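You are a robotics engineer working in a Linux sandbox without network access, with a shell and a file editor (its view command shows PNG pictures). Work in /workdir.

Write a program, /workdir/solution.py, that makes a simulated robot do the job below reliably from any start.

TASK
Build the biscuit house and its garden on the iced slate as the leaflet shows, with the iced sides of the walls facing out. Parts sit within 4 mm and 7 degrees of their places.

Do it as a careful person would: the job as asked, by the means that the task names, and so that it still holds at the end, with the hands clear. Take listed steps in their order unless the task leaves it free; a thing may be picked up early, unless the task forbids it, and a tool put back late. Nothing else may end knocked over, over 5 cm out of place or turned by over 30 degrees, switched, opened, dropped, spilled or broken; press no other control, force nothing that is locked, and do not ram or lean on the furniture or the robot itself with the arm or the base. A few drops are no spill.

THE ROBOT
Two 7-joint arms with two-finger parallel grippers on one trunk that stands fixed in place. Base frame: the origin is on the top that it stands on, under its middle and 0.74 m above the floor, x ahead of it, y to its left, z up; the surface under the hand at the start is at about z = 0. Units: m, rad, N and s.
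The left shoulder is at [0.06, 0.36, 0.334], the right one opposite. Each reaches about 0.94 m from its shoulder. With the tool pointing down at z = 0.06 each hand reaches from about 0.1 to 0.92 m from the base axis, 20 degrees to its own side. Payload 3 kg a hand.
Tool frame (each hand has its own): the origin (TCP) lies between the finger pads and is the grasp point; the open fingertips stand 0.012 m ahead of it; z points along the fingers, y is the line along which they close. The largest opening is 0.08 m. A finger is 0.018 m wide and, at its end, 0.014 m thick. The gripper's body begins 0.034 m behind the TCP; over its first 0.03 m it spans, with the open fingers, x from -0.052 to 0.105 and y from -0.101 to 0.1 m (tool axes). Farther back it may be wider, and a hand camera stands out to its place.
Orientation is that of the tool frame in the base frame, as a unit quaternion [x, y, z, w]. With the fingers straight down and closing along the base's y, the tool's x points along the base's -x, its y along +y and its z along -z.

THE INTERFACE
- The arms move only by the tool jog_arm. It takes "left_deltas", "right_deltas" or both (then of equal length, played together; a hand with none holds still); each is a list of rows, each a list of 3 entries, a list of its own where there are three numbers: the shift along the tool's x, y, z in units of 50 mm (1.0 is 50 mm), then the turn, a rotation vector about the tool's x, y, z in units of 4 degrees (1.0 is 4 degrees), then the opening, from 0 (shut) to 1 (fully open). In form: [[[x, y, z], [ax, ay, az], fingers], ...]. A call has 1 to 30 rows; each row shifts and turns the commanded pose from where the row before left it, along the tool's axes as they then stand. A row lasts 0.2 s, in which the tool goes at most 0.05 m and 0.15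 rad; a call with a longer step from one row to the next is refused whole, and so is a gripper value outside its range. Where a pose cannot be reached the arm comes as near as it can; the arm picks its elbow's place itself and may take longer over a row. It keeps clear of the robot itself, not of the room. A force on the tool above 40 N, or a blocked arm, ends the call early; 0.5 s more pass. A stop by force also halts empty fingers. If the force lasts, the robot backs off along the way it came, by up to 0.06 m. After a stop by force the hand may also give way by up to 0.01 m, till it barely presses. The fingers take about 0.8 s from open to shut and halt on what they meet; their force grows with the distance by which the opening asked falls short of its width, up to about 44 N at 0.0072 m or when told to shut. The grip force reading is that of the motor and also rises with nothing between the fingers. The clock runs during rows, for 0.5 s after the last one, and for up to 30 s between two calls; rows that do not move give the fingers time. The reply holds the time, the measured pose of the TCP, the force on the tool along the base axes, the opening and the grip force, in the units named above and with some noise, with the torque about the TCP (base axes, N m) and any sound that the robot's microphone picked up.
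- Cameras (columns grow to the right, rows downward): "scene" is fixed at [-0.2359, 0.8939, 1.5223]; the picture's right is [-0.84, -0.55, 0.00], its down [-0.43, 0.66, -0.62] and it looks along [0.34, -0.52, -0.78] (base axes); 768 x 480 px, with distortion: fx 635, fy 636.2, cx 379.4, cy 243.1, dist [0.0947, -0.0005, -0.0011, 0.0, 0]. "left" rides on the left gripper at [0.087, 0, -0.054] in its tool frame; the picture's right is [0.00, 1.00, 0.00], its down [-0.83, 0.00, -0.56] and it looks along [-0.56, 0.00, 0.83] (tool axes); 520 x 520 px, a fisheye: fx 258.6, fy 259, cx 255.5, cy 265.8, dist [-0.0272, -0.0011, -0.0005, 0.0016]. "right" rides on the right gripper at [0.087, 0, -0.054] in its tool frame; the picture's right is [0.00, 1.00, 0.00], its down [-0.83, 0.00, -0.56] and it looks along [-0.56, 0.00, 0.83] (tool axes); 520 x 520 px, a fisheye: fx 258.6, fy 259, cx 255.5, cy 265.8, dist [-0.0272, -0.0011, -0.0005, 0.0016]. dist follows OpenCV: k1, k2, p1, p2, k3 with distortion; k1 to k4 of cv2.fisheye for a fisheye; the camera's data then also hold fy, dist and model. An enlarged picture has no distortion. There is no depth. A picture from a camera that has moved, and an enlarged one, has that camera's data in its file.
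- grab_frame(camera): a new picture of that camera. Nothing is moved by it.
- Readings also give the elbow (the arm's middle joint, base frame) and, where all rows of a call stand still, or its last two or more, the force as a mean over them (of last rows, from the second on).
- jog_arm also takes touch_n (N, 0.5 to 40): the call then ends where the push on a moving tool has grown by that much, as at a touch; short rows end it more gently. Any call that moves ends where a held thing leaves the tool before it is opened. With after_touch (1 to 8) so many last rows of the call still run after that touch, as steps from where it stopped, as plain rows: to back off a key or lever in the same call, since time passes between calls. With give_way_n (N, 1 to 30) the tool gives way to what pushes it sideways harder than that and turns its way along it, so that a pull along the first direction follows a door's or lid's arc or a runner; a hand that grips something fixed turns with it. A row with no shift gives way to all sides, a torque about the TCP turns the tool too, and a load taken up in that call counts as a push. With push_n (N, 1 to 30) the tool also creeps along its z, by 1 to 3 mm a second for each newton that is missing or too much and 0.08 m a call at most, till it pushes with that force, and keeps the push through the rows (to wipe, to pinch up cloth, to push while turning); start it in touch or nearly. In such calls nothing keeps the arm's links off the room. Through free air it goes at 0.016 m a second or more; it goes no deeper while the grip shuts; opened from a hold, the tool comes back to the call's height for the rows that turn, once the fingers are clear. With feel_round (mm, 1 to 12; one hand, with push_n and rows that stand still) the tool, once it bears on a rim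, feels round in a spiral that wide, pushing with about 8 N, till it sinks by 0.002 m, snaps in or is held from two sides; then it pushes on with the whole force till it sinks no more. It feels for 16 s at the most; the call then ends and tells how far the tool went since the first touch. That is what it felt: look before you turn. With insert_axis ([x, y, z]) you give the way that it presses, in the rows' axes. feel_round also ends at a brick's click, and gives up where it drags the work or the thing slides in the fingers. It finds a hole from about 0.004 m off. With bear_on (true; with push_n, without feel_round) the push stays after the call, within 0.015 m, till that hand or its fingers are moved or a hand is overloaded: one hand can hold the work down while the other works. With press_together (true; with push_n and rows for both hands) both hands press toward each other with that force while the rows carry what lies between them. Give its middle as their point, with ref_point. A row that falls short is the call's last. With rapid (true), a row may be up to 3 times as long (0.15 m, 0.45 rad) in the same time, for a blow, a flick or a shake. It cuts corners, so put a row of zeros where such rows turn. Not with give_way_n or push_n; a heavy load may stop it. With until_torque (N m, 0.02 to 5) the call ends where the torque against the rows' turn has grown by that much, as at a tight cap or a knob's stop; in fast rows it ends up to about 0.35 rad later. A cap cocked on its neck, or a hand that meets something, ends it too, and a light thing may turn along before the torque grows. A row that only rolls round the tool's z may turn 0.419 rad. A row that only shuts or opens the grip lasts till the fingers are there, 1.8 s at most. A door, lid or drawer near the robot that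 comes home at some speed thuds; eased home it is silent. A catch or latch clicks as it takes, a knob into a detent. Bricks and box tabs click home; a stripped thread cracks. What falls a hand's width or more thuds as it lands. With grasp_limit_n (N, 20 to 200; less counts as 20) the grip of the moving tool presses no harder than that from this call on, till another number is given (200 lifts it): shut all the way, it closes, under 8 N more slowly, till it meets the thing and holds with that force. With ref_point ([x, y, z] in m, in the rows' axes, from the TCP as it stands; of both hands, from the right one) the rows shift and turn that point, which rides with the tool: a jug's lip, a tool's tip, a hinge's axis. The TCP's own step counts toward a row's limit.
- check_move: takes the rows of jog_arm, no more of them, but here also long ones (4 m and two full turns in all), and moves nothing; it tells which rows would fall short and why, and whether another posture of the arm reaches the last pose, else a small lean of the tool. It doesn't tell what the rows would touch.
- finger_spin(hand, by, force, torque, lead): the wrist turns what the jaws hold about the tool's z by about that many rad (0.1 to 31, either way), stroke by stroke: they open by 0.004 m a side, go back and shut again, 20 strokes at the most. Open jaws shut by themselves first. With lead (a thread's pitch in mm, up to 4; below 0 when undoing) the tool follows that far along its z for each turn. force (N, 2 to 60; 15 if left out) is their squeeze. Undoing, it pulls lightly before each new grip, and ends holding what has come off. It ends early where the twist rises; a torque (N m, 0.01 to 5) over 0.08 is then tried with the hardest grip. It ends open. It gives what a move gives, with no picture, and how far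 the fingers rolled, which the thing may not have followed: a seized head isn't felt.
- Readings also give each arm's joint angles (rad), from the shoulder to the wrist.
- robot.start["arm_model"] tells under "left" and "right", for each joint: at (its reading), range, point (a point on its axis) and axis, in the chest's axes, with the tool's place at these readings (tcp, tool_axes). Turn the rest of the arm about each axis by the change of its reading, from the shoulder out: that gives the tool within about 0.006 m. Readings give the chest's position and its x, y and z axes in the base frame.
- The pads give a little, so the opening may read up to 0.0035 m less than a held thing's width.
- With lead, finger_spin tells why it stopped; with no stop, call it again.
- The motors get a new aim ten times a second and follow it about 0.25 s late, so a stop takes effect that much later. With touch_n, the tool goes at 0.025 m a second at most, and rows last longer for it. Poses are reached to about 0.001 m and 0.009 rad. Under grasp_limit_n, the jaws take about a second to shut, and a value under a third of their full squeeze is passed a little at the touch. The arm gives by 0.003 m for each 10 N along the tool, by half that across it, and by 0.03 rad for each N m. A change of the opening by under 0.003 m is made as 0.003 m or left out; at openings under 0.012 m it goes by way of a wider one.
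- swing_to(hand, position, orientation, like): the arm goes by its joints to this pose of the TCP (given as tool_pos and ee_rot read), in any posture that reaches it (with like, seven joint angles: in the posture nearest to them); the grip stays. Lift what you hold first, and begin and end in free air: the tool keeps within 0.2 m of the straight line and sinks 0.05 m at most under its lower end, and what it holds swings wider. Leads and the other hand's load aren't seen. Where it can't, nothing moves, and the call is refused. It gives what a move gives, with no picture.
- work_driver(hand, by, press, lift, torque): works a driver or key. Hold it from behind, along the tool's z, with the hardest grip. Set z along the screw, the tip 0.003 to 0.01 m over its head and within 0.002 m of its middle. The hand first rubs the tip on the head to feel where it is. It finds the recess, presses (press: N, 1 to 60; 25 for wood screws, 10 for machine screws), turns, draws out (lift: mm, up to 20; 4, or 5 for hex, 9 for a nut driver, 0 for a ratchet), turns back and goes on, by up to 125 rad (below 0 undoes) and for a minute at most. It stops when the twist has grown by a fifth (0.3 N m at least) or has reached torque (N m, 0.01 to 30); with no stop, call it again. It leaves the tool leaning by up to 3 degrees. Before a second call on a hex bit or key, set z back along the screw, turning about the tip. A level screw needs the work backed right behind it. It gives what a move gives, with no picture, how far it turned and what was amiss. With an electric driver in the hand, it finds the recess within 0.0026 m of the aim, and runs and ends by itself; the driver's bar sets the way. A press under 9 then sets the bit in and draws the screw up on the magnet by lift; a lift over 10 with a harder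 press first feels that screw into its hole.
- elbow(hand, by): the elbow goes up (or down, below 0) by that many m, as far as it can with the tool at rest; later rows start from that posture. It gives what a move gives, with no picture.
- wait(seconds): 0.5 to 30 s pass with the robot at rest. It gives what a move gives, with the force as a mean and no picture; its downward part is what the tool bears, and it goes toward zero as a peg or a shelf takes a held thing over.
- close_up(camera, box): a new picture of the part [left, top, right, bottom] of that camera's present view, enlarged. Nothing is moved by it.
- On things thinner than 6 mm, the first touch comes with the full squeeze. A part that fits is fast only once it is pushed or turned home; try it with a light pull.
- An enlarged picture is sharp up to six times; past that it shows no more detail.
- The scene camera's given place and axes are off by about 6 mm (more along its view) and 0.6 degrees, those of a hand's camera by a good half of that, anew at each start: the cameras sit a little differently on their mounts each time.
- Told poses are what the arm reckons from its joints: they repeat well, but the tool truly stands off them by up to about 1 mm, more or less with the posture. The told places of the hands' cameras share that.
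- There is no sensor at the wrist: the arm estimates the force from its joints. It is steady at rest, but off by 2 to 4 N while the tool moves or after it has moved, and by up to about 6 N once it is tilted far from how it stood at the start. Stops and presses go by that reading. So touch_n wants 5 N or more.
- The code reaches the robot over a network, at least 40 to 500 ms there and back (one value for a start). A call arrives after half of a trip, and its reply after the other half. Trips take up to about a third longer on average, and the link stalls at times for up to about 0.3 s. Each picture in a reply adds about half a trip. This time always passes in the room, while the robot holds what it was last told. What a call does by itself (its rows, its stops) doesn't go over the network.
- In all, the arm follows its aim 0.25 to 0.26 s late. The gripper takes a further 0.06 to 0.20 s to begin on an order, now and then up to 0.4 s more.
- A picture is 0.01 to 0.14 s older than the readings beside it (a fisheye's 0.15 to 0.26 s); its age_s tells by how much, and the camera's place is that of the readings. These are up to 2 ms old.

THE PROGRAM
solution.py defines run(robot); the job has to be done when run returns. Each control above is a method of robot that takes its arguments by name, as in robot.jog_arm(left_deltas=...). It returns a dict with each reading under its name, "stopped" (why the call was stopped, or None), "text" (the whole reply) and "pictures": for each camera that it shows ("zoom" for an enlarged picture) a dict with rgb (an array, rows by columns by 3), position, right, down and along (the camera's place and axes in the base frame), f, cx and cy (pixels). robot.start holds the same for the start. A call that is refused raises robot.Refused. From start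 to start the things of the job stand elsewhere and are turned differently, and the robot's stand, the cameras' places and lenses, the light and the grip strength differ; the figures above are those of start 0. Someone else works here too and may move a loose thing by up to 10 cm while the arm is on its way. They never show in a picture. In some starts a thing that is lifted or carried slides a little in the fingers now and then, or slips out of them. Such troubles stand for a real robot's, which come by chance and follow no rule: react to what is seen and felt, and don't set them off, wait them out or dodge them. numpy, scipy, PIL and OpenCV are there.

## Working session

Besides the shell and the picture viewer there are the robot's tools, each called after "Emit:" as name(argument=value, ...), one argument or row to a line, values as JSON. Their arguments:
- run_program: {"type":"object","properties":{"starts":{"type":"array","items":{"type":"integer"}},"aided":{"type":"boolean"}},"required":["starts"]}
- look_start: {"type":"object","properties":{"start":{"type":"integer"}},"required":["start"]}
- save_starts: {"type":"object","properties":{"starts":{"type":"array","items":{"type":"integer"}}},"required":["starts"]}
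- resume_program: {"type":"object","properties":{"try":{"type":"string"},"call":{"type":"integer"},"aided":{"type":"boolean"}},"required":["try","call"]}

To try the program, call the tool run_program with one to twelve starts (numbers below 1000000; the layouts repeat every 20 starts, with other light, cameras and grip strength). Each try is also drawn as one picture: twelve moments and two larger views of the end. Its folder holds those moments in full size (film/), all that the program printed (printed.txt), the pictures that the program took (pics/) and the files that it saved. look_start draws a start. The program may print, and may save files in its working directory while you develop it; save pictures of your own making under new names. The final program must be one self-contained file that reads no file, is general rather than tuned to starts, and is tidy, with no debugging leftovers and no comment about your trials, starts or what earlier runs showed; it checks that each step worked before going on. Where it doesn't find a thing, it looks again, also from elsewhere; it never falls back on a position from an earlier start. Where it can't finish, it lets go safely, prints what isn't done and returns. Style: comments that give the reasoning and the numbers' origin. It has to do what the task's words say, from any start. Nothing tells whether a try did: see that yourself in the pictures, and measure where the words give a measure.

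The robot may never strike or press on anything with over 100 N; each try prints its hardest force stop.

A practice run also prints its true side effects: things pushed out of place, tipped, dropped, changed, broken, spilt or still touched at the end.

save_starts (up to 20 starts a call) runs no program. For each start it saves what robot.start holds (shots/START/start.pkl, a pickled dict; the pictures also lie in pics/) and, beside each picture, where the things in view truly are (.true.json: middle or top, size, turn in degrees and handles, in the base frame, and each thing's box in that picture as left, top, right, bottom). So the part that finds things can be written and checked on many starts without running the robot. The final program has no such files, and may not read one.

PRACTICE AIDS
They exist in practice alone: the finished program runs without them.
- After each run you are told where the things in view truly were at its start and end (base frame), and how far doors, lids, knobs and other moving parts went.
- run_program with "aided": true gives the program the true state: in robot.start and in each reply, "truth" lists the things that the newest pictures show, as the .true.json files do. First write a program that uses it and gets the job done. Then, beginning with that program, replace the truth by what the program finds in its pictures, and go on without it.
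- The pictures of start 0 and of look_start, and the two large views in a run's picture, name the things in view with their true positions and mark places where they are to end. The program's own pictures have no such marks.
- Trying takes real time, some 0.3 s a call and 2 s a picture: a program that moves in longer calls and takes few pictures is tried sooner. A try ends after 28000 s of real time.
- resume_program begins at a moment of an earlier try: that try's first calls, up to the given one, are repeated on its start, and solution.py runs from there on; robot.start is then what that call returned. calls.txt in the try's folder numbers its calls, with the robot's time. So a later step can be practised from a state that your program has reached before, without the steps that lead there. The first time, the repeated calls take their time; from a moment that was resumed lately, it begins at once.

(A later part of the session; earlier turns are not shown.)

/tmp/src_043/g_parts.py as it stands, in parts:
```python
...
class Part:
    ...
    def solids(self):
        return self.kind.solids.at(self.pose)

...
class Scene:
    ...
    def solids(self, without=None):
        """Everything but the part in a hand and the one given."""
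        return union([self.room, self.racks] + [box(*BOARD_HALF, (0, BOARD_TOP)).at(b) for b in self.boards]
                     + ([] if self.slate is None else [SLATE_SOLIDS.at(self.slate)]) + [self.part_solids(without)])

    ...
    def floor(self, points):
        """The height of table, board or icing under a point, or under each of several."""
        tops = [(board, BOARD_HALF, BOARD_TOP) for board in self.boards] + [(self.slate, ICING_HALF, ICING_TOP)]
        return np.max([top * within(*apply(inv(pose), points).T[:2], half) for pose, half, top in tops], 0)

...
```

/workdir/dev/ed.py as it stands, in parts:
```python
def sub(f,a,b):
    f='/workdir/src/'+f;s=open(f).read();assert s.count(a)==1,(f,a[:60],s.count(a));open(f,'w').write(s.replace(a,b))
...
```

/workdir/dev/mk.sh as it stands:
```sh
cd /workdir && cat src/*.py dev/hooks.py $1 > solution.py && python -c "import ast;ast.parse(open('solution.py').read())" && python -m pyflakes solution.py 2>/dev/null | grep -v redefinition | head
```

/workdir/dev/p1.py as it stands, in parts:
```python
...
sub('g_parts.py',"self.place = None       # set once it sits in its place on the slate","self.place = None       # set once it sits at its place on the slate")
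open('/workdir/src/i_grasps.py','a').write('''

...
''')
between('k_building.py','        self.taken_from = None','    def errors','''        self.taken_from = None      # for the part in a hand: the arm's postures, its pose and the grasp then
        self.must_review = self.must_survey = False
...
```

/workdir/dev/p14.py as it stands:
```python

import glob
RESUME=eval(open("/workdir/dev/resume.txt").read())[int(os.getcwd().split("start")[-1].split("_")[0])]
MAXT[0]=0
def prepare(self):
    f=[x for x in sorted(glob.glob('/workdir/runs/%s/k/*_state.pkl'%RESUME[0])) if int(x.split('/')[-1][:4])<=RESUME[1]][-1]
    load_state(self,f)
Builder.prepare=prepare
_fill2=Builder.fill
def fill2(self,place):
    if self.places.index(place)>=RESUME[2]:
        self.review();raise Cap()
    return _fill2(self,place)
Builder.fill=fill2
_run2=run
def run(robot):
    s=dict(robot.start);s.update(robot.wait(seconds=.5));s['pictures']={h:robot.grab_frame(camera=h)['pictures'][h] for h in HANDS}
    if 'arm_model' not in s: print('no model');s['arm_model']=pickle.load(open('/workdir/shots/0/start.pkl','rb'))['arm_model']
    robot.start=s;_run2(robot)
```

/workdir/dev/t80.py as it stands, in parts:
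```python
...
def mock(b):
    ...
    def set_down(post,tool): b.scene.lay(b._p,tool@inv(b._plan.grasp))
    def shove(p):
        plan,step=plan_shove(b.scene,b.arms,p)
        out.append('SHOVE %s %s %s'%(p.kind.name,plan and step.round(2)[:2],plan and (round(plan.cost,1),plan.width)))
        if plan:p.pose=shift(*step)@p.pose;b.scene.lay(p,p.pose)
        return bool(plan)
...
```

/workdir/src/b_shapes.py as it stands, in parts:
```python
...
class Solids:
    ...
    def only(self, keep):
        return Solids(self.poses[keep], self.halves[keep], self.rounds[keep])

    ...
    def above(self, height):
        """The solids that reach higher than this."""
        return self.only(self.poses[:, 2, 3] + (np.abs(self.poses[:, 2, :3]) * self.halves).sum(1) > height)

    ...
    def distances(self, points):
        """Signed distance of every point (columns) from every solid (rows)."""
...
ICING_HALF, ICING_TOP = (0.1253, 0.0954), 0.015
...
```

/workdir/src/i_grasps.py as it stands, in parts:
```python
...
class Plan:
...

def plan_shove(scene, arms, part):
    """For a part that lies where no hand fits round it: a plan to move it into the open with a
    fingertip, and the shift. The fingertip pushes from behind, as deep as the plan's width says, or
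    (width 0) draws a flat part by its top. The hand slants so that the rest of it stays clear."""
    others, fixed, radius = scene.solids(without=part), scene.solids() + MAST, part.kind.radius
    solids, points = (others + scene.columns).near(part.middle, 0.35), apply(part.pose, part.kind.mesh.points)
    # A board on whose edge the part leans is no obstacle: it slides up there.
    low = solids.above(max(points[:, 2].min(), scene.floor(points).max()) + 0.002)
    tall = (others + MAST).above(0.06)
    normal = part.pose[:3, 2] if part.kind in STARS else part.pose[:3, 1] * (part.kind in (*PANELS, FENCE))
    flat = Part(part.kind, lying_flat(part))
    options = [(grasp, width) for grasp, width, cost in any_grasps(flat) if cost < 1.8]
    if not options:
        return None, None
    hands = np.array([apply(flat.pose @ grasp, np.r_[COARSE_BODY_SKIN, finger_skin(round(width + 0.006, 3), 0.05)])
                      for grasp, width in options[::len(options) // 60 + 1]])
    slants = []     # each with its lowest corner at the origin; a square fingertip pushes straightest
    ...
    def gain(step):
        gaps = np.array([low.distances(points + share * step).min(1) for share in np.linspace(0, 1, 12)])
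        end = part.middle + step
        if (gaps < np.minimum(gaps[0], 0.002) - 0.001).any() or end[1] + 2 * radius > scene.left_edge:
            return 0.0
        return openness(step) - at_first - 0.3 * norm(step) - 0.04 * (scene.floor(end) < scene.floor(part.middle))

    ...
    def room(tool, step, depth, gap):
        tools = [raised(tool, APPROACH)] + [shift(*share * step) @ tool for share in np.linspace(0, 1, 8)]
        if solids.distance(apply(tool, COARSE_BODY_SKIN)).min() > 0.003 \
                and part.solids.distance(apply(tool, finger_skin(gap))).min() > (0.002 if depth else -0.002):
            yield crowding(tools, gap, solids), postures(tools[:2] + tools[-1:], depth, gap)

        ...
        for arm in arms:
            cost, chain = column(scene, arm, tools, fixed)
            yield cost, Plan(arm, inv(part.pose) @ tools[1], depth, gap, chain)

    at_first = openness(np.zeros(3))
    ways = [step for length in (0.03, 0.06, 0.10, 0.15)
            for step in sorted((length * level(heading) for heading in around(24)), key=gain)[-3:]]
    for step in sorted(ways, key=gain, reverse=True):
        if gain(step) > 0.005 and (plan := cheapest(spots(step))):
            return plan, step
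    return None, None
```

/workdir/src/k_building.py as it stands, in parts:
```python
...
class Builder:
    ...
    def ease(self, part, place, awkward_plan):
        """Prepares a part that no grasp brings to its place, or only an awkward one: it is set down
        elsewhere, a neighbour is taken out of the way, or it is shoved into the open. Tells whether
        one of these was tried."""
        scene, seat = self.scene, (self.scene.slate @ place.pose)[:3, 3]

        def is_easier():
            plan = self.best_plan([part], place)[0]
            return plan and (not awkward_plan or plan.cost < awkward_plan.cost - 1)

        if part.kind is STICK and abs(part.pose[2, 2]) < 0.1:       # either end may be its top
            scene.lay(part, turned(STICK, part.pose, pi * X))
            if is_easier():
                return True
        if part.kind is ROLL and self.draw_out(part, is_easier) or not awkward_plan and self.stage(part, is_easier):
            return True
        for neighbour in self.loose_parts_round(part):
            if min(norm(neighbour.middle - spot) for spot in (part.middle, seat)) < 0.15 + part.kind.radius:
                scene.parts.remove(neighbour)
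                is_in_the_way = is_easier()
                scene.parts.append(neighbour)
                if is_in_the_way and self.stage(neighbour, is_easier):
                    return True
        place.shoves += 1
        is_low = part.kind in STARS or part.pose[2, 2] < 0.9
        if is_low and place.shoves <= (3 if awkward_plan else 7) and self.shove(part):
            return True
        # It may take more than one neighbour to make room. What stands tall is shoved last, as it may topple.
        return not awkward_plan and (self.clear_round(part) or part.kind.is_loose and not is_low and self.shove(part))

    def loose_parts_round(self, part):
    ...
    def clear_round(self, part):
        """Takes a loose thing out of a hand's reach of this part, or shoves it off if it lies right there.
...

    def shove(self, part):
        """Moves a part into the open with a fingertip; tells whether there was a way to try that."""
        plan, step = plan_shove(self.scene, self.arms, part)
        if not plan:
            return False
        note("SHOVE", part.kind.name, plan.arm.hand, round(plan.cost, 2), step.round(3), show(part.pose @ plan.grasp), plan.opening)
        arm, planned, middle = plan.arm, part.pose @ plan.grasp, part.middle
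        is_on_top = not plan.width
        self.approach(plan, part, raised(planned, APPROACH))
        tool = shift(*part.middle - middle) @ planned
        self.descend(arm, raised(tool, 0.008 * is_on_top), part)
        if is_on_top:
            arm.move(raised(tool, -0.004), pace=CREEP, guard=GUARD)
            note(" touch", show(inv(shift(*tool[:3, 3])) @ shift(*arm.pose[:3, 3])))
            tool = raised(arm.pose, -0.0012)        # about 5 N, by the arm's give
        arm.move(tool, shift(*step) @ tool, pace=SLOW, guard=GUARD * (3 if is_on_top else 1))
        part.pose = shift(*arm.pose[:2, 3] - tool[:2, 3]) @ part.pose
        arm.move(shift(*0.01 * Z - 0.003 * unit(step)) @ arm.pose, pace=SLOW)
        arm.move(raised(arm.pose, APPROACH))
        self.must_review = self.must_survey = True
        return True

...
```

```bash
cd /workdir && cat dev/cases.py; cat dev/ed.py; sed -n 140,359p src/b_shapes.py
```

```text
import sys;sys.path.insert(0,'/workdir/dev')
from lib import *
CASES={80:('chocolate stick',),81:('door gable',),84:('wall',),85:('round window gable',),86:('wall',),87:('snowman',),88:('wall',),89:('wall',)}
def case(n,run='030'):
    b,P=builder('%s_start%d'%(run,n),None)
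    place=next(p for p in P if not p.part)
    parts=[p for p in b.scene.parts if p.kind is place.kind and not p.place]
    part=min(parts,key=lambda p:p.pose[2,2])
    return b,P,place,part
def sub(f,a,b):
    f='/workdir/src/'+f;s=open(f).read();assert s.count(a)==1,(f,a[:60],s.count(a));open(f,'w').write(s.replace(a,b))
def between(f,a,b,new):
    f='/workdir/src/'+f;s=open(f).read();i=s.index(a);j=s.index(b,i) if b else len(s);open(f,'w').write(s[:i]+new+s[j:])
        self.points, self.tangents, self.normals_a, self.normals_b = np.swapaxes(rows, 0, 1)


def lathe(profile, section=(1.0,) * 24):
    """Rings for (radius, height) pairs; `section` scales the radius round the circle."""
    angles = np.arange(len(section)) * 2 * pi / len(section)
    ring = np.c_[np.cos(angles) * section, np.sin(angles) * section, 0 * angles]
    return [r * ring + z * Z for r, z in profile]


def slab(right_half, thickness):
    """An upright biscuit from the right half of its outline (x, z)."""
    outline = list(right_half) + [(-x, z) for x, z in reversed(right_half) if x > 0]
    return [[(x, y, z) for x, z in outline] for y in (thickness / 2, -thickness / 2)]


class Kind:
    """What is known of one sort of part. Its frame has the origin under its middle and z up;
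    the icing of a wall or gable is on its -y side.

    grips: (frame between the pads, width there, cost). turns: the angles about its z that leave it
    looking the same. leans: those of the tool, in degrees, that suit it. rack: what holds it on its
    board, so high above that as `rest` says; a part without one may lie about anywhere. pinches: for
    a part that 20 N would dent, by how much the opening falls short of its width, try by try.
    """

    def __init__(self, name, colours, lofts, solids, grips, turns, leans, rack=None, rest=0.0, pinches=()):
        self.name, self.colours, self.mesh, self.solids = name, colours, Mesh(lofts), solids
        self.grips, self.turns, self.leans, self.pinches = grips, turns, np.radians(leans), pinches
        self.is_loose, self.is_round = rack is None, len(turns) > 6
        self.rack, self.rest = rack or Solids(), rest
        self.skin = solids.skin(0.012)
        self.middle = (self.mesh.points.max(0) + self.mesh.points.min(0)) / 2
        self.radius = norm(self.mesh.points - self.middle, axis=1).max()
        # It is looked for near its top, where neighbours hide least of it.
        self.slice = 0.008 if self.is_loose else 0.8 * self.mesh.points[:, 2].max()

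    def rack_under(self, pose):
        return self.rack.at(pose) if is_upright(pose) else Solids()


def is_upright(pose):
    return pose[2, 2] > math.cos(radians(4))


def around(n):
    return np.arange(n) * 2 * pi / n


def grips(headings, height, width, x=0.0, cost=0.0):
    return [(planar(x, 0, height, heading), width, cost + 10 * abs(x)) for heading in headings]


def rails(half_length):
    return box(half_length, 0.009, (0, 0.008))


# All sizes below were read off close-ups from several sides, to about 0.3 mm.
ROOF_PITCH = radians(35)
GABLE_OUTLINE = [(0.050, 0), (0.050, 0.036), (0.065, 0.0445), (0.0695, 0.051), (0.0655, 0.0545),
                 (0.0605, 0.048), (0.003, 0.088)]
GABLE_SOLIDS = union([box(0.050, 0.003, (0, 0.055)), box(0.0695, 0.003, (0.040, 0.0545))] + [
    box((0, side * 0.069), 0.003, (-0.030, 0)).at(shift(z=0.089) @ turn(side * ROOF_PITCH * Y))
    for side in (1, -1)])
FENCE_OUTLINE = [(0.025, 0)] + [(0.025 - 0.00625 * i, 0.032 if i % 2 else 0.027) for i in range(5)]
STAR_SECTION = (1.0, 0.925, 0.832, 0.795, 0.832, 0.925) * 6     # every 10 degrees, a point on +x
TIP_SECTION = (0.855, 0.875, 0.95, 1.0, 0.95, 0.875) * 8        # a valley on +x
STAR_THICKNESS = 0.011
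ALONG_X = turn(pi / 2 * Y)
WIDE_LEANS, SMALL_LEANS = (*range(-30, 60, 10), 58), range(-30, 40, 10)
# The pads press with 2 to 4 N for each mm. At about 3 N the jaws may snap shut with their full force,
# so a grip stays well under that (the first two tries only centre the part) or goes straight past it.
LIGHT_PINCH, FIRM_PINCH = (-0.0015, -0.0005, 0.0005), (0.0027,)


def gable(name):
    # It is taken near its top; by a shoulder only from the other hand, whose palm covers the top.
    return Kind(name, "biscuit", [slab(GABLE_OUTLINE, 0.006)], GABLE_SOLIDS,
                [g for x in (0, -0.02, 0.02, -0.057, 0.057)
                 for g in grips(around(2), 0.078 - 0.6 * abs(x), 0.006, x, 1250 * x * x)],
                [0.0], range(-40, 50, 10), rails(0.03))


def star(name, radius):
    # It is best taken across two valleys, where flat pads centre it; else it may turn in the grip.
    askew = [a for i, a in enumerate(around(24)) if i % 4]
    return Kind(name, "green", [lathe([(radius, 0), (radius, STAR_THICKNESS)], STAR_SECTION)],
                post(0.92 * radius, (0, STAR_THICKNESS)),
                grips(around(6), 0.0105, 1.73 * radius) + grips(askew, 0.0105, 1.97 * radius, cost=2.0),
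                around(6), WIDE_LEANS)


def roll_grips(x, cost=0.0):
    # Where the palm lacks room, the hand is tilted round the roll.
    return [(shift(x, 0, 0.007) @ turn(tilt * X) @ planar(0, 0, 0.005, heading), 0.014, cost + 2 * abs(tilt))
            for tilt in np.radians([0, -10, 10]) for heading in around(2)]


DOOR_GABLE, WINDOW_GABLE = gable("door gable"), gable("round window gable")
WALL = Kind("wall", "biscuit", [slab([(0.046, 0), (0.046, 0.052)], 0.006)], box(0.046, 0.003, (0, 0.052)),
            [g for x in (0, -0.015, 0.015, -0.03, 0.03) for g in grips(around(2), 0.046, 0.006, x, 600 * x * x)],
            [0.0], SMALL_LEANS, rails(0.03))
PANELS = DOOR_GABLE, WINDOW_GABLE, WALL
KNOB = 0.017        # the height of the middle of a roof's red knob
ROOF = Kind("roof", "chocolate",
            [[[(0.035, -0.065, z), (0.035, 0.065, z), (-0.035, 0.065, z), (-0.035, -0.065, z)]
              for z in (0, 0.006)]],
            box(0.035, 0.065, (0, 0.006)) + post(0.009, (0.006, 0.026)),
            grips(around(8), KNOB, 0.0172), around(2), (-30, -15, 0, 15, 30),
            box(0.035, 0.065, (-0.008, 0)), rest=0.008, pinches=FIRM_PINCH)
# Points and tangents of the four scalloped lines of icing on a roof, which show better than its edges.
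ROOF_PIPING = np.swapaxes([[(side * (x + 0.004 * math.sin(a % pi)), 0.02 * a / pi, 0.0065),
                            unit(np.array([side * 0.004 * math.cos(a % pi), 0.02 / pi, 0]))]
                           for side in (1, -1) for x in (0.016, 0.028) for a in np.arange(-23.5, 24) * pi / 8], 0, 1)
ROLL_RESTS = 0.04       # it lies on two rests, so far from its middle
ROLL = Kind("wafer roll", "wafer",
            [[apply(shift(z=0.007) @ ALONG_X, r) for r in lathe([(0.007, -0.06), (0.007, 0.06)])]],
            post(0.007, (-0.06, 0.06)).at(shift(z=0.007) @ ALONG_X),
            [g for x in (0, -0.012, 0.012, -0.024, 0.024) for g in roll_grips(x, 3500 * x * x)], around(2), WIDE_LEANS,
            union(box(0.004, 0.013, (-0.007, 0.005)).at(shift(x)) for x in (-ROLL_RESTS, ROLL_RESTS)),
            rest=0.007, pinches=[short + 0.0002 for short in LIGHT_PINCH])      # it is softer than the tip
STICK = Kind("chocolate stick", "chocolate", [lathe([(0.004, 0), (0.004, 0.071), (0.003, 0.072)])],
             post(0.004, (0, 0.072)), grips(around(12), 0.058, 0.008) + grips(around(12), 0.036, 0.008, cost=1.5),
             around(12), SMALL_LEANS, post(0.011, (0, 0.015)))
STARS = [star("large star", 0.0285), star("medium star", 0.02375), star("small star", 0.019),
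         star("tiny star", 0.01425)]
# The tip has eight ribs and, like a star, sits best with a valley towards each pad. Beside a board's
# edge the fingers may have to take it higher up, where they hold less of it.
TIP = Kind("meringue tip", "meringue",
           [lathe([(0.011, 0), (0.011, 0.017)], TIP_SECTION) + lathe([(0.010, 0.0171), (0.001, 0.033)], (1.0,) * 48)],
           post(0.010, (0, 0.020)) + post(0.006, (0.020, 0.033)),
           [g for height, cost in ((0.0105, 0.0), (0.015, 0.7), (0.020, 2.5))
            for askew, width in ((0, 0.019), (-1, 0.020), (1, 0.020), (2, 0.0205))
            for g in grips(around(8) + askew * pi / 16, height, width, cost=cost + 3 * abs(askew))],
           around(16), WIDE_LEANS, pinches=LIGHT_PINCH)
SNOWMAN = Kind("snowman", "sugar red chocolate",
               [lathe([(0.0135, 0), (0.0135, 0.018), (0.011, 0.023), (0.010, 0.026), (0.010, 0.0365),
                       (0.0078, 0.040), (0.007, 0.0401), (0.006, 0.048)])],
               post(0.0135, (0, 0.024)) + post(0.010, (0.024, 0.040)) + post(0.007, (0.040, 0.048)),
               grips(around(24), 0.035, 0.020) + grips(around(12), 0.014, 0.027, cost=1.5), around(12), WIDE_LEANS)
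# A fence is taken by its ends, askew where room is short: across its faces the palm would meet the roof.
FENCE = Kind("fence", "wafer", [slab(FENCE_OUTLINE, 0.006)], box(0.025, 0.003, (0, 0.032)),
             [g for a in np.radians([0, -10, 10, -20, 20]) for height in (0.0235, 0.028)
              for g in grips(around(2) + pi / 2 + a, height, 0.050, cost=5 * abs(a) + 100 * (height - 0.0235))],
             around(2), range(-30, 35, 5), rails(0.018))

# The slate's frame: origin under its middle, x along its long side, the fences on its -y side.
SLATE_HALF, SLATE_TOP = (0.130, 0.100), 0.012
ICING_HALF, ICING_TOP = (0.1253, 0.0954), 0.015
SEAT = 0.016        # the floor of the grooves and sockets
HOUSE, FLOOR_HALF, RAIL_TOP = (-0.042, 0.026), (0.0429, 0.0465), 0.025
SOCKET, SOCKET_TOP, SOCKET_BORE = (0.090, 0.030), 0.028, 0.0042
RING, RING_TOP, RING_BORE = (0.085, -0.062), 0.021, 0.0142
FENCE_SLOTS, FENCE_SLOT_HALF, FENCE_RAIL_TOP = [(-0.088, -0.080), (0.004, -0.080)], (0.0253, 0.0032), 0.023
SLATE_SOLIDS = union([box(*SLATE_HALF, (0, ICING_TOP)),
                      box(0.056, 0.059, (ICING_TOP, RAIL_TOP)).at(shift(*HOUSE)),
                      post(0.011, (ICING_TOP, SOCKET_TOP)).at(shift(*SOCKET)),
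                      post(0.019, (ICING_TOP, RING_TOP)).at(shift(*RING))]
                     + [box(0.031, 0.009, (ICING_TOP, FENCE_RAIL_TOP)).at(shift(*s)) for s in FENCE_SLOTS])
BOARD_HALF, BOARD_TOP = (0.140, 0.130), 0.010


HOVER = 0.012       # a held part is measured so far above the mouth of its place
STICK_TOP = SEAT + 0.072


class Place:
    """Where a part belongs on the slate, and its way there: it is measured at the first pose,
    lined up 3 mm over the mouth, which lies `depth` above its seat, and let go `drop` above that."""

    def __init__(self, kind, pose, depth, drop=0.0):
        self.kind, self.pose = kind, pose
        self.part, self.is_done = None, False       # what sits there, and whether it sits well enough
        self.way = [raised(pose, height) for height in (depth + HOVER, depth + 0.003, drop)]
        self.is_slot = abs(pose[2, 3] - SEAT) < 1e-6
        self.is_in_tree = math.dist(pose[:2, 3], SOCKET) < 1e-6
        self.failures = []      # the arms and grasps with which it could not be filled
        self.mendings = self.shoves = 0
        self.is_deferred = False        # behind the other places of its step


def wall_place(house, side):
    # A wall has only 0.5 mm of play between the gables, whose edges are 60 mm high there. So it
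    # goes down between them askew, which leaves 3 mm, and is straightened over its groove.
    place = Place(WALL, house @ planar(side * 0.0466, 0, 0, side * pi / 2), RAIL_TOP - SEAT)
    askew = house @ planar(side * 0.028, 0, 0, side * pi / 2 + radians(23))
    place.way[:1] = [raised(askew, 0.095), raised(askew, 0.020)]
    return place


def roof_place(house, side):
    # A roof's lower edge rests in the corner of the gables' hooks, which are 8 mm high. It comes
    # down 3 mm uphill of them, and is let go 1 mm from them and 1 mm above the gables.
    slope = house @ shift(side * 0.0605, 0, 0.048) @ turn(side * ROOF_PITCH * Y)
    place = Place(ROOF, slope @ shift(-side * 0.035), 0)
    place.way = [place.pose @ shift(-side * uphill, 0, above)
                 for uphill, above in ((0.003, 0.018), (0.003, 0.004), (0.001, 0.001))]
    return place


def tree_place(kind, tier):
    # The palm, 48 mm above a held star's underside, must stay 4 mm over the stick's top:
    # the lowest stars slide down the rest by themselves.
    seat = SOCKET_TOP + tier * STAR_THICKNESS
    return Place(kind, shift(*SOCKET, seat), STICK_TOP - seat, max(0.0007, STICK_TOP - 0.044 - seat))


def leaflet():
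    """The places in the order of the leaflet's steps 2 to 10 (step 1 is the slate itself)."""
    house, groove = shift(*HOUSE, SEAT), RAIL_TOP - SEAT
    return [[Place(WINDOW_GABLE, house @ planar(0, 0.0501, 0, pi), groove),
             Place(DOOR_GABLE, house @ planar(0, -0.0501, 0), groove)],
            [wall_place(house, side) for side in (1, -1)],
            [roof_place(house, side) for side in (1, -1)],
            # The roll lies in the notch between the roofs; the fingertips must stay above them.
            [Place(ROLL, house @ planar(0, 0, 0.0888, pi / 2), 0.005, 0.003)],
            [Place(STICK, shift(*SOCKET, SEAT), SOCKET_TOP - SEAT)],
            *([tree_place(kind, tier)] for tier, kind in enumerate(STARS + [TIP])),
            [Place(FENCE, shift(*slot, SEAT), FENCE_RAIL_TOP - SEAT) for slot in FENCE_SLOTS]
            + [Place(SNOWMAN, shift(*RING, SEAT), RING_TOP - SEAT)]]
```

```bash
cd /workdir && export OMP_NUM_THREADS=1 && cat > /tmp/ed1.py <<'E'
import sys;sys.path.insert(0,'/workdir/dev')
from ed import *
sub('i_grasps.py','''    # A board on whose edge the part leans is no obstacle: it slides up there.
    low = solids.above(max(points[:, 2].min(), scene.floor(points).max()) + 0.002)
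''','''    # A board or slate on whose edge the part leans is no obstacle: it slides up there.
    low = solids.above(points[:, 2].min() + 0.002)
    low = low.only(low.distances(points * [1, 1, 0] + 0.001 * Z).min(1) > 0) + low.above(ICING_TOP + 0.002)
''')
sub('i_grasps.py','def plan_shove(scene, arms, part):','def plan_shove(scene, arms, part, least_gain):')
sub('i_grasps.py','''            return 0.0
        return openness''','''            return -np.inf
        return openness''')
sub('i_grasps.py','gain(step) > 0.005 and','gain(step) > least_gain and')
sub('k_building.py','''    def shove(self, part):
        """Moves a part into the open with a fingertip; tells whether there was a way to try that."""
        plan, step = plan_shove(self.scene, self.arms, part)''','''    def shove(self, part, least_gain=0.005):
        """Moves a part into the open with a fingertip; tells whether there was a way to try that."""
        plan, step = plan_shove(self.scene, self.arms, part, least_gain)''')
sub('k_building.py','''        # It may take more than one neighbour to make room. What stands tall is shoved last, as it may topple.
        return not awkward_plan and (self.clear_round(part) or part.kind.is_loose and not is_low and self.shove(part))
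''','''        # It may take more than one neighbour to make room. The last resort is a shove that may topple
        # the part, or that promises nothing better than a change.
        return not awkward_plan and (self.clear_round(part) or place.shoves <= 7 and self.shove(part, -0.05))
''')
sub('b_shapes.py','''    # The palm, 48 mm above a held star's underside, must stay 4 mm over the stick's top:
    # the lowest stars slide down the rest by themselves.
''','''    # An upright hand's palm, 48 mm above a held star's underside, must stay 4 mm over the stick's top.
    # So far every grasp gets; how much lower a leaning one does is worked out once it is known.
''')
E
python /tmp/ed1.py && sed -i "s/'031' if n>100/'043' if n>=120 else '031' if n>100/; s/def shove(p):/def shove(p,g=.005):/; s/plan_shove(b.scene,b.arms,p)/plan_shove(b.scene,b.arms,p,g)/" /tmp/e.py && sed -i "s/def shove(p):/def shove(p,g=.005):/; s/plan_shove(b.scene,b.arms,p)/plan_shove(b.scene,b.arms,p,g)/" dev/t80.py && sh dev/mk.sh; (timeout 500 python /tmp/e.py 137 > /tmp/o1 2>&1 &  timeout 500 python /tmp/e.py 126 124 > /tmp/o2 2>&1; wait); cat /tmp/o1 /tmp/o2
```

```text
137 wall [ 320.   69.   16. -104.  -10.    8.]
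   SHOVE None
   SHOVE [-0.0966 -0.0259  0.    ]
   t 8
   SHOVE [-0.058   0.0155  0.    ]
   t 22
   STAGE wall right 1.73 [0.345 0.173 0.018] [-36.  -8.  26. -90.   0.   0.]
   t 33
   PLAN wall left 3.92 [  38.  -11.   26.   30. -110. -110.]
   t 40
126 wafer roll [259. 353.  17.   0.   0.  84.]
   SHOVE [ 0.03  -0.052  0.   ]
   t 20
   PLAN wafer roll left 2.11 [  -2.   -2.   18. -164.    4.  -44.]
   t 25
124 roof [369.  10.  26.   5.  -8. -10.]
   PLAN roof left 0.27 [   2.   -0.   23.   -0. -150.   -0.]
   t 0
```

```bash
cd /workdir && export OMP_NUM_THREADS=1 && (nohup python dev/t80.py 0 1 2 3 4 5 6 7 8 9 10 11 12 13 14 15 16 17 18 19 > /tmp/t80.out 2>&1 &) ; grep -E "FILL|SHOVE|STAGE|PLAN|OFFER|TROUBLE|SLIP" runs/043_start124/log.txt | head -20 | cut -c1-200; grep -E "FILL" runs/043_start125/log.txt | sed -n 8,14p;  grep -E "FILL" runs/043_start136/log.txt | sed -n 8,16p
```

```text
  59 == FILL round window gable clock 78.1 real 219
  59 PLAN round window gable left 0.27 [-0.6 0.0 82.9 -0.0 170.0 -0.0]
  90 == FILL door gable clock 146.7 real 297
  90 PLAN door gable left 0.69 [0.6 -0.0 82.9 -0.0 -170.0 -0.0]
 102 SLIP at swing_to left [274.4 44.4 240.5 -33.3 -167.0 -3.6] other [340.4 -513.8 402.9 43.7 172.1 -0.7] clock 165.4
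 102 TROUBLE the door gable slipped out of the fingers
 150 == FILL door gable clock 232.8 real 443
 150 SHOVE door gable right 0.5 [-0.016 -0.058  0.   ] [284.8 65.4 43.5 -109.6 142.8 0.0] 0.0
 209 == FILL door gable clock 345.9 real 600
 209 PLAN door gable left 0.99 [-68.8 -8.0 55.6 -49.0 -94.2 -94.2]
 222 OFFER door gable left 0.99 [-68.8 -8.0 55.6 -49.0 -94.2 -94.2] [59.2 -0.0 50.3 -169.1 0.0 61.6]
 293 == FILL door gable clock 513.0 real 824
 343 == FILL door gable clock 580.8 real 912
 389 == FILL wall clock 648.1 real 1001
 389 PLAN wall left 0.21 [0.0 -0.0 49.5 -180.0 0.0 0.0]
 418 == FILL wall clock 697.4 real 1073
 418 PLAN wall right 0.47 [0.6 -0.0 50.9 -179.3 0.0 15.7]
 475 == FILL roof clock 783.1 real 1177
 475 PLAN roof right 0.35 [-0.9 0.0 22.4 178.5 -0.0 23.5]
 483 == FILL roof clock 798.3 real 1193
 394 == FILL chocolate stick clock 658.0 real 891
 427 == FILL large star clock 708.6 real 965
 463 == FILL medium star clock 775.2 real 1050
 535 == FILL medium star clock 876.3 real 1221
 598 == FILL medium star clock 966.3 real 1389
 640 == FILL medium star clock 1032.4 real 1468
 704 == FILL medium star clock 1131.4 real 1614
 417 == FILL wafer roll clock 686.1 real 910
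 451 == FILL wafer roll clock 750.6 real 966
 502 == FILL chocolate stick clock 828.7 real 1053
 537 == FILL large star clock 883.8 real 1133
 599 == FILL large star clock 983.2 real 1256
 634 == FILL medium star clock 1055.7 real 1347
 715 == FILL medium star clock 1171.7 real 1521
 781 == FILL medium star clock 1263.9 real 1670
 835 == FILL medium star clock 1357.5 real 1782
```

```bash
cd /workdir && echo "{124:('043_start124',209,2),125:('043_start125',463,12),136:('043_start136',634,12),137:('043_start137',459,4),126:('043_start126',586,7)}" > dev/resume.txt && sh dev/mk.sh dev/p14.py
```

```text
(no output)
```

Emit:
resume_program(
  try="043_start124",
  call=209,
)

```text
start 124: the program ran to its end; ended at 486 s after 70 calls; force stops 0; side effects: none; picture: runs/044_start124/film.png
truly, at the start (base frame, m): iced slate middle [0.322, 0.051, 0.014], turned -23.0 degrees; door gable middle [0.39, 0.401, 0.054], turned -92.0 degrees; biscuit wall middle [0.387, 0.272, 0.036], turned -92.0 degrees; biscuit roof middle [0.42, -0.165, 0.031], turned -90.0 degrees; biscuit fence middle [0.321, 0.439, 0.026], turned -92.0 degrees; round window gable middle [0.455, 0.399, 0.054], turned -92.0 degrees; biscuit wall middle [0.452, 0.27, 0.036], turned -92.0 degrees; biscuit roof middle [0.42, -0.26, 0.031], turned -90.0 degrees; biscuit fence middle [0.319, 0.359, 0.026], turned -92.0 degrees; wafer roll middle [0.254, 0.397, 0.024], turned -2.0 degrees; sugar snowman middle [0.222, 0.284, 0.034], turned 10.0 degrees; chocolate stick middle [0.46, -0.345, 0.046], turned -90.0 degrees; large star biscuit middle [0.28, -0.16, 0.016], turned -90.0 degrees; medium star biscuit middle [0.28, -0.293, 0.016], turned -90.0 degrees; small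 star biscuit middle [0.28, -0.232, 0.016], turned -90.0 degrees; tiny star biscuit middle [0.28, -0.35, 0.016], turned -90.0 degrees
truly, at the end (base frame, m): iced slate middle [0.322, 0.051, 0.014], turned -23.0 degrees; door gable middle [0.284, -0.091, 0.016], turned 22.0 degrees; biscuit wall middle [0.388, 0.272, 0.036], turned -92.0 degrees; biscuit roof middle [0.428, -0.171, 0.031], turned -81.0 degrees; biscuit fence middle [0.322, 0.439, 0.026], turned -92.0 degrees; round window gable middle [0.312, 0.137, 0.06], turned 157.0 degrees; biscuit wall middle [0.453, 0.27, 0.036], turned -92.0 degrees; biscuit roof middle [0.42, -0.26, 0.031], turned -90.0 degrees; biscuit fence middle [0.32, 0.359, 0.026], turned -92.0 degrees; wafer roll middle [0.255, 0.398, 0.024], turned -2.0 degrees; sugar snowman middle [0.223, 0.284, 0.034], turned 10.0 degrees; chocolate stick middle [0.46, -0.345, 0.046], turned -90.0 degrees; large star biscuit middle [0.278, -0.161, 0.016], turned -89.0 degrees; medium star biscuit middle [0.28, -0.293, 0.016], turned -90.0 degrees; small star biscuit middle [0.28, -0.232, 0.016], turned -90.0 degrees; tiny star biscuit middle [0.28, -0.35, 0.016], turned -90.0 degrees
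Looking again: the door gable slipped out of the fingers.
dev cap
```

```bash
cd /workdir && cut -c1-220 runs/044_start124/log.txt | grep -v "^ *[0-9]* fit " | head -40; cat /tmp/t80.out
```

```text
   0 cwd /workdir/runs/044_start124 layout 4
   0 == FILL door gable clock 0 real 373
   0 SHOVE door gable right 0.5 [ 0.029 -0.008  0.   ] [281.4 -12.6 54.9 168.6 -22.2 -1.9] 0.08
   3  confirm door gable 0.83 0.97 [-3.5 -0.3 0.2 0.9 0.2 0.3]
   5    !! jog_arm right stopped in row 13 (right hand): the force on the tool changed by as much as was asked; the commanded pose now lies on the row's line, as far along as the tool got F [-0.5, -1.7, 1.8] gap 0.08
   5 stopped right stopped in row 13 (right hand): the force on the tool changed by as much as was asked; the commanded pose now lies on the row's line, as far along as the tool got [0.0007 0.0008 0.0027]
   5  touch [0.7 0.8 -1.3 0.0 0.0 0.0]
  25  slate views [np.float64(0.89), np.float64(0.93), np.float64(0.9), np.float64(1.0)]
  25  remeasure round window gable 0.96 [-0.2 0.2 -0.6 0.3 -0.0 -0.1]
  25  JUDGE round window gable [-0.2 0.2 -0.6 0.3 -0.0 -0.1] [0.0007 0.005 ] True
  58 fallen roof 0.55 [ 0.422 -0.171  0.022] [-0.   -0.25 -0.97]
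  58 fallen roof 0.55 [ 0.42  -0.171  0.023] [-0.03  0.24  0.97]
  58 fallen roof 0.55 [ 0.421 -0.171  0.021] [ 0.02 -0.17  0.98]
  58 fallen roof 0.55 [ 0.421 -0.171  0.02 ] [ 0.01  0.17 -0.99]
  58 fallen roof 0.53 [ 0.421 -0.159  0.018] [-0.    0.13  0.99]
  58 fallen roof 0.49 [ 0.42  -0.158  0.022] [ 0.04 -0.18 -0.98]
  58 fallen large star 0.8 [ 0.281 -0.161  0.017] [ 0.03 -0.04 -1.  ]
  58 fallen large star 0.8 [ 0.281 -0.16   0.017] [ 0.01 -0.07  1.  ]
  58 fallen medium star 0.82 [ 0.281 -0.293  0.021] [0.02 0.23 0.97]
  58 fallen medium star 0.82 [ 0.282 -0.293  0.021] [ 0.2  -0.16  0.97]
  58 fallen medium star 0.82 [ 0.282 -0.293  0.02 ] [-0.21 -0.11 -0.97]
  58 fallen medium star 0.82 [ 0.282 -0.293  0.019] [ 0.14  0.1  -0.99]
  58 fallen medium star 0.82 [ 0.282 -0.293  0.021] [ 0.07 -0.29 -0.96]
  58 fallen meringue tip 0.77 [ 0.402 -0.348  0.029] [-0.32  0.01  0.95]
  58 fallen meringue tip 0.76 [ 0.403 -0.348  0.029] [-0.06 -0.24  0.97]
  58 fallen meringue tip 0.76 [ 0.404 -0.348  0.028] [0.2  0.13 0.97]
  58 fallen meringue tip 0.75 [ 0.403 -0.348  0.028] [-0.09  0.21  0.97]
  58 icing wall [[0.222, 0.001], [0.0, 0.0]] [3.4 0. ]
  58 icing wall [[0.228, 0.001], [0.0, 0.0]] [3. 0.]
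  58 icing door gable [[0.038, 0.201], [0.0, 0.0]] [2.9 0. ]
  58 == FILL door gable clock 439.1 real 533
  58 PLAN door gable left 0.74 [58.6 -9.9 27.0 -86.8 0.7 24.0]
  61  confirm door gable 0.79 0.97 [0.9 0.0 -2.3 0.4 0.0 0.2]
  64   pinch 0 0.0515 18.7
  64  grip 0.0515 0.05666127425323225 [-0.1 0.0 0.1 0.2 0.2 -0.0]
  64 OFFER door gable left 0.74 [58.6 -9.9 27.0 -86.8 0.7 24.0] [-0.6 0.0 82.9 179.3 -0.0 15.7]
  67 SLIP at swing_to left [370.3 -1.9 246.0 -95.3 -136.5 59.4] other [375.2 -402.8 288.1 115.7 -137.8 -0.0] clock 482.7
  67 TROUBLE the door gable slipped out of the fingers
  68 CAP
  68 END real 594 cpu 57 MB 372
0 87 STAGE snowman left 0.57 [0.41 0.5  0.  ]; DRAW left 1.81 -0.055 ; SHOVE tiny star [0.1  0.03] ((3.9), 0); STAGE meringue tip left 2.22 [0.27 0.5  0.  ]; SHOVE tiny star [ 0.03 -0.01] ((1.1), 0)
1 37 DRAW left 1.68 -0.055 ; SHOVE medium star [0.06 0.02] ((1.5), 0); T no meringue tip was found
2 35 DRAW right 5.97 -0.032 ; PLAN wafer roll right 4.34 
3 43 DRAW left 1.93 0.055 
4 34 DRAW left 1.91 0.055 
5 42 PLAN wafer roll left 4.02 ; PLAN large star left 4.45 ; SHOVE tiny star [0.1  0.03] ((2.7), 0)
6 54 STAGE snowman left 1.59 [ 0.45 -0.42  0.  ]; DRAW left 1.98 0.055 
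7 46 DRAW left 1.97 0.055 ; SHOVE medium star [0.15 0.  ] ((4.1), 0); PLAN medium star right 4.34 
8 67 DRAW left 1.97 0.055 ; SHOVE medium star [0.05 0.03] ((5.7), 0); SHOVE medium star [0.1 0. ] ((2.5), 0); PLAN medium star left 4.43 
9 52 DRAW left 1.97 0.055 ; SHOVE tiny star [0.09 0.05] ((4.3), 0)
10 74 DRAW left 1.97 0.055 ; SHOVE tiny star [0.06 0.  ] ((2.2), 0); STAGE meringue tip left 1.29 [ 0.25 -0.22  0.01]; PLAN fence right 4.95 
```

View /workdir/runs/044_start124/film.png

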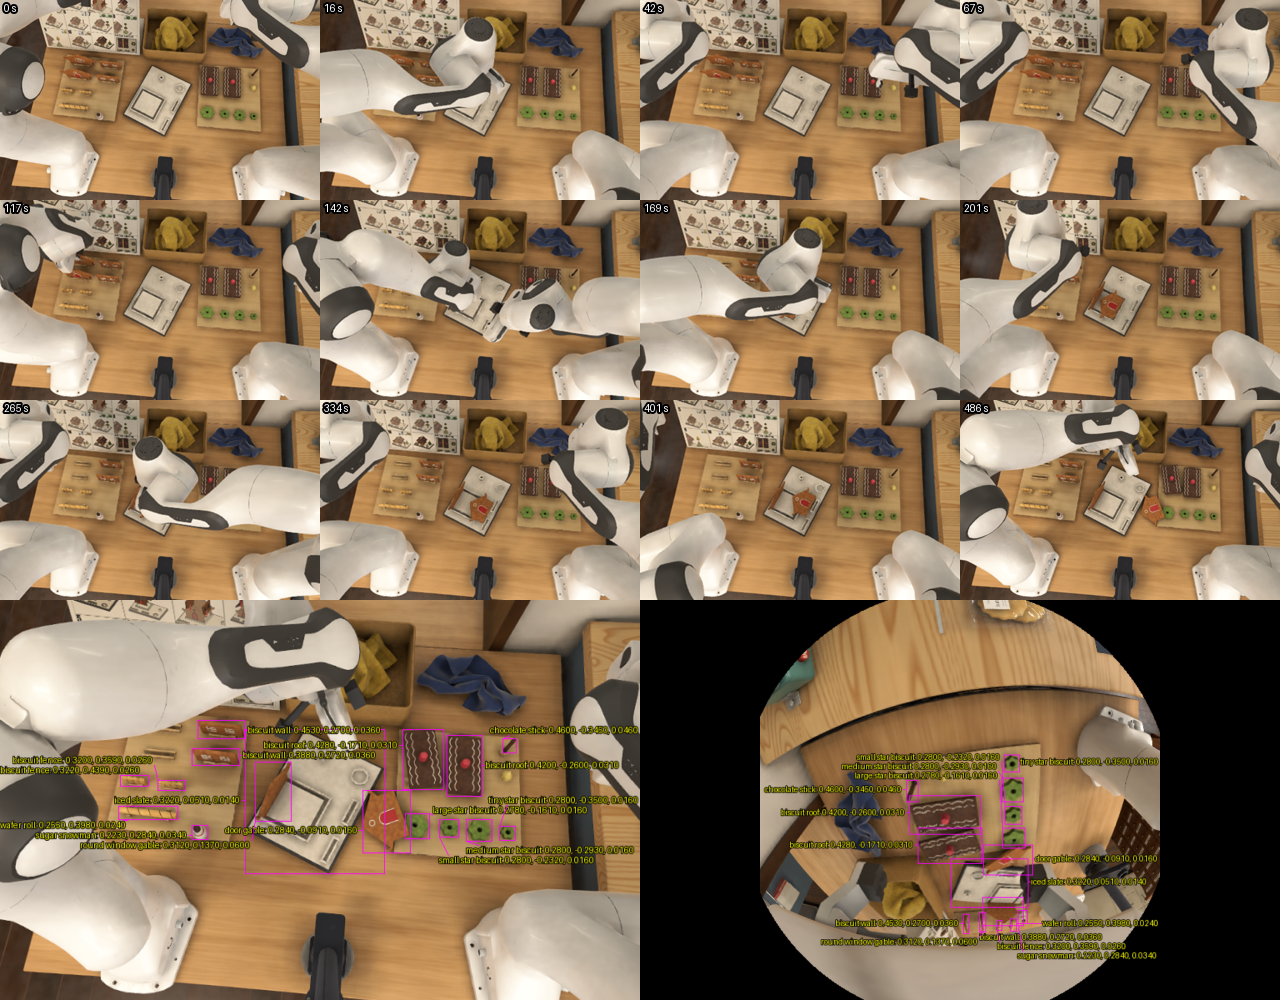

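```bash
cd /workdir && sed -n 60,68p runs/044_start124/trace.txt | cut -c1-260; tail -12 runs/044_start124/calls.txt | cut -c1-300; ls runs/044_start124 runs/044_start124/film; cat src/e_arm.py
```

```text
60 473.7 572 jog_arm left [353.3 -3.1 98.9 -163.3 59.6 21.4] [ 0.77   0.295  0.106  2.325  0.026  0.778 -2.986] None 0.0671 [-0.8, 0.0, -0.1] []
61 473.7 573 close_up left [353.3 -3.1 98.9 -163.3 59.6 21.4] [ 0.77   0.295  0.106  2.325  0.026  0.778 -2.986] None 0.0671 None 
62 474.9 574 jog_arm left [353.3 -6.6 64.5 -163.1 58.5 21.8] [ 0.773  0.387  0.106  2.302  0.009  0.717 -2.962] None 0.0671 [0.3, 0.2, -1.1] []
63 476.8 577 jog_arm left [353.5 -6.2 38.8 -163.1 58.7 21.3] [ 0.775  0.452  0.105  2.292 -0.009  0.66  -2.953] None 0.0671 [0.3, -0.4, -2.3] []
64 479.2 581 jog_arm left [353.0 -6.2 38.9 -162.9 58.8 21.1] [ 0.775  0.45   0.105  2.293 -0.01   0.66  -2.95 ] None 0.0515 [1.1, -1.0, -1.4] []
65 480.8 584 jog_arm left [352.7 -6.2 58.6 -163.1 58.7 21.3] [ 0.766  0.4    0.115  2.304 -0.007  0.698 -2.951] None 0.0515 [1.7, -0.3, -1.2] []
66 482.7 588 jog_arm left [353.4 -5.6 240.9 -163.1 58.7 21.3] [ 0.716  0.024  0.164  2.248  0.042  1.129 -2.976] None 0.0515 [0.3, 0.1, -1.2] []
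268 439.1 s wait
269 439.1 s grab_frame
270 439.2 s close_up
271 472.1 s swing_to
272 473.7 s jog_arm
273 473.7 s close_up
274 474.9 s jog_arm
275 476.8 s jog_arm
276 479.2 s jog_arm
277 480.8 s jog_arm
278 482.7 s jog_arm
279 486.0 s swing_to
runs/044_start124:
calls.txt
film
film.png
k
log.txt
pics
printed.txt
solution.py
trace.txt

runs/044_start124/film:
00_0s.png
01_16s.png
02_42s.png
03_67s.png
04_117s.png
05_142s.png
06_169s.png
07_201s.png
08_265s.png
09_334s.png
10_401s.png
11_486s.png

# ---------------------------------------------------------------- the robot's controls

ROW_SHIFT, ROW_TURN = 0.05, radians(4)      # the units of jog_arm's rows
FAST, SLOW, CREEP = 0.03, 0.004, 0.001      # m per row of 0.2 s
GUARD = 7.0         # N; the force reading wanders by up to 4 N while the arm moves
GRIP_FORCE = 20     # N; the lowest limit there is, as everything here is food
NO_LIMIT = 200      # only without a limit do the jaws go straight to the opening asked
FIRM = 4.0          # N; under this, the motor's reading does not tell whether something is held


class Arm:
    """One arm's state and its moves. Moves are made relative to the measured pose, which takes
    out the offset of about 1 mm between the commanded pose and the reached one."""

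    def __init__(self, hand, robot, arms):
        self.hand, self.robot, self.arms = hand, robot, arms
        self.kinematics = Kinematics(hand, robot.start)
        self.side = np.sign(self.kinematics.shoulder[1])
        self.read(robot.start)
        self.eye = Eye(robot.start["pictures"][hand], self.pose)
        self.opening = min(self.gap, MAX_GAP)
        self.load = None        # the part in the fingers
        self.grasp = None       # the tool's pose in that part's frame
        self.hold = None        # the fingers' gap and force when they took it

    @property
    def other(self):
        return self.arms[OTHER[self.hand]]

    def read(self, reply):
        if self.hand + "_tool_pos" in reply:
            self.pose = shift(*reply[self.hand + "_tool_pos"])
            self.pose[:3, :3] = Rotation.from_quat(reply[self.hand + "_ee_rot"]).as_matrix()
            self.joints = np.array(reply[self.hand + "_joint angles"], float)
            self.gap = float(reply[self.hand + "_finger_gap"])
            self.squeeze = float(reply[self.hand + "_finger_force"])

    def call(self, control, **arguments):
        reply = getattr(self.robot, control)(**arguments)
        for arm in self.arms.values():
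            arm.read(reply)
        for arm in self.arms.values():
            if arm.load and (arm.is_slack() or "left the tool" in (reply.get("stopped") or "")):
                arm.lose()
        return reply

    def is_slack(self):
        """Whether the fingers have lost their hold. A star that turns in them gets thinner, but not by half."""
        gap, squeeze = self.hold
        return self.gap < gap / 2 or squeeze > FIRM and self.squeeze < FIRM / 5

    def lose(self):
        name, self.load = self.load.kind.name, None
        raise Trouble("the %s slipped out of the fingers" % name)

    def bodies(self, joints=None):
        """Hand and links as solids; a link's sphere becomes a cube a little smaller than it."""
        tools, spheres = self.kinematics.forward(self.joints if joints is None else joints)
        links = Solids([shift(*c) for c in spheres[0]], np.outer(0.9 * RADII, np.ones(3)), 0 * RADII)
        return (HAND_BODY + fingers(self.gap)).at(tools[0]) + links

    def rows(self, poses, pace):
        """Rows along straight pieces through these poses; a turn counts with a lever of 0.1 m.
        The robot rounds each row to 0.1 mm, so what is rounded off is made up for in the next."""
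        rows, last = [], self.pose
        for start, end in zip([self.pose] + poses, poses):
            length, angle = apart(start, end)
            count = math.ceil(max(length / pace, angle / min(10 * pace, 0.14), 1e-6))
            for i in range(1, count + 1):
                step = inv(last) @ blend(start, end, i / count)
                offset, rotvec = step[:3, 3].round(4), rotvec_of(step).round(3)
                last = last @ shift(*offset) @ turn(rotvec)
                rows.append([(offset / ROW_SHIFT).tolist(), (rotvec / ROW_TURN).tolist(), self.opening / MAX_GAP])
        return rows

    def move(self, *poses, pace=FAST, guard=None):
        """Goes through the poses; tells whether it got to the last one without being stopped."""
        rows = self.rows(list(poses), pace)
        options = {"touch_n": guard} if guard else {}
        for first in range(0, len(rows), 30):
            reply = self.call("jog_arm", **{self.hand + "_deltas": rows[first:first + 30]}, **options)
            if reply["stopped"]:
                note("stopped", self.hand, reply["stopped"], np.round(self.pose[:3, 3] - poses[-1][:3, 3], 4))
                if "on something" in reply["stopped"]:
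                    raise Trouble("the %s arm leant on something" % self.hand)
                return False
        length, angle = apart(self.pose, poses[-1])
        return length < 0.006 and angle < radians(3)

    def settle(self, pose, within=0.0004):
        """Removes what is left of the error. The joints stick and slip by about 0.3 mm, so a whole
        correction would overshoot."""
        for _ in range(3):
            if is_within(apart(self.pose, pose), (within, radians(0.35))):
                break
            self.move(blend(self.pose, pose, 0.7), pace=SLOW)

    def feel_in(self):
        """Presses a jammed part down in a spiral of 2 mm, until it finds its slot and is home."""
        still = [[0, 0, 0], [0, 0, 0], self.opening / MAX_GAP]
        reply = self.call("jog_arm", **{self.hand + "_deltas": [still] * 2}, push_n=6, feel_round=2,
                          insert_axis=(-self.pose[2, :3]).tolist())
        note("  felt", reply["text"].splitlines()[-2:])

    def swing(self, joints):
        """Goes to a posture by the joints; gives False if the robot finds no way there."""
        pose, before = self.kinematics.forward(joints)[0][0], self.joints
        try:
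            reply = self.call("swing_to", hand=self.hand, position=pose[:3, 3].tolist(), like=joints.tolist(),
                              orientation=Rotation.from_matrix(pose[:3, :3]).as_quat().tolist())
        except self.robot.Refused as refusal:
            note("refused", refusal, self.hand, self.joints, joints, self.other.joints)
            return False
        if "left the tool" in (reply["stopped"] or ""):     # a part that was given up has fallen at last
            return self.swing(joints)
        if reply["stopped"]:
            back = np.clip(before - self.joints, -0.08, 0.08)
            self.move(self.kinematics.forward(self.joints + back)[0][0])
            raise Trouble("the %s arm was stopped on its way" % self.hand)
        return True

    def rest(self):
        """Arm and fingers still creep by up to 1 mm for half a second after a move."""
        self.call("wait", seconds=0.5)

    def set_fingers(self, opening):
        self.opening = float(np.clip(opening, 0, MAX_GAP))
        still = [[0, 0, 0], [0, 0, 0], self.opening / MAX_GAP]
        self.call("jog_arm", **{self.hand + "_deltas": [still] * 4}, grasp_limit_n=NO_LIMIT if opening else GRIP_FORCE)

    def set_exactly(self, opening):
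        """Sets a small opening to about 0.2 mm, in free air. The jaws move by whole millimetres, but
        a stroke of over 40 mm ends anywhere within half a millimetre, so that is repeated until it
        suits. The gap reads in steps of up to 0.4 mm, so it is read at several openings."""
        for i in range(40):
            self.set_fingers(MAX_GAP - 0.001 * (i % 5))
            misses = []
            for wider in (0.004, 0.011, 0.007, 0):
                self.set_fingers(opening + wider)
                misses.append(self.gap - self.opening)
                if abs(np.mean(misses)) > 0.00006 + 0.00001 * i + 0.00025 / len(misses):
                    break
            else:
                note("  exact", i, np.round(1000 * np.array(misses), 2))
                return

    def pinch(self, openings):
        """Closes the fingers to each of these openings in turn; they make no steps under 3 mm."""
        for opening in openings:
            if self.opening < opening + 0.003:
                self.set_fingers(self.opening + 0.003)
            self.set_fingers(opening)
            note("  pinch", opening, self.gap, self.squeeze)

    def open_wide(self):
        """Takes the fingers out of the middle of the camera's picture."""
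        if self.opening < MAX_GAP:
            self.set_fingers(MAX_GAP)

    def snap(self, points=None):
        """A picture, enlarged to these points unless they fill most of the fisheye anyway."""
        box = None if points is None else self.eye.box_round(points, self.pose)
        if box is None or box[2] - box[0] > 360:
            picture = self.call("grab_frame", camera=self.hand)["pictures"][self.hand]
        else:
            picture = self.call("close_up", camera=self.hand, box=box)["pictures"]["zoom"]
        own_hand = (PALM + fingers(self.gap)).at(self.pose)
        return View(picture, self.eye, own_hand + self.bodies().beyond(self.pose[:3, 3], 0.25) + MAST
                    + self.other.bodies())
```

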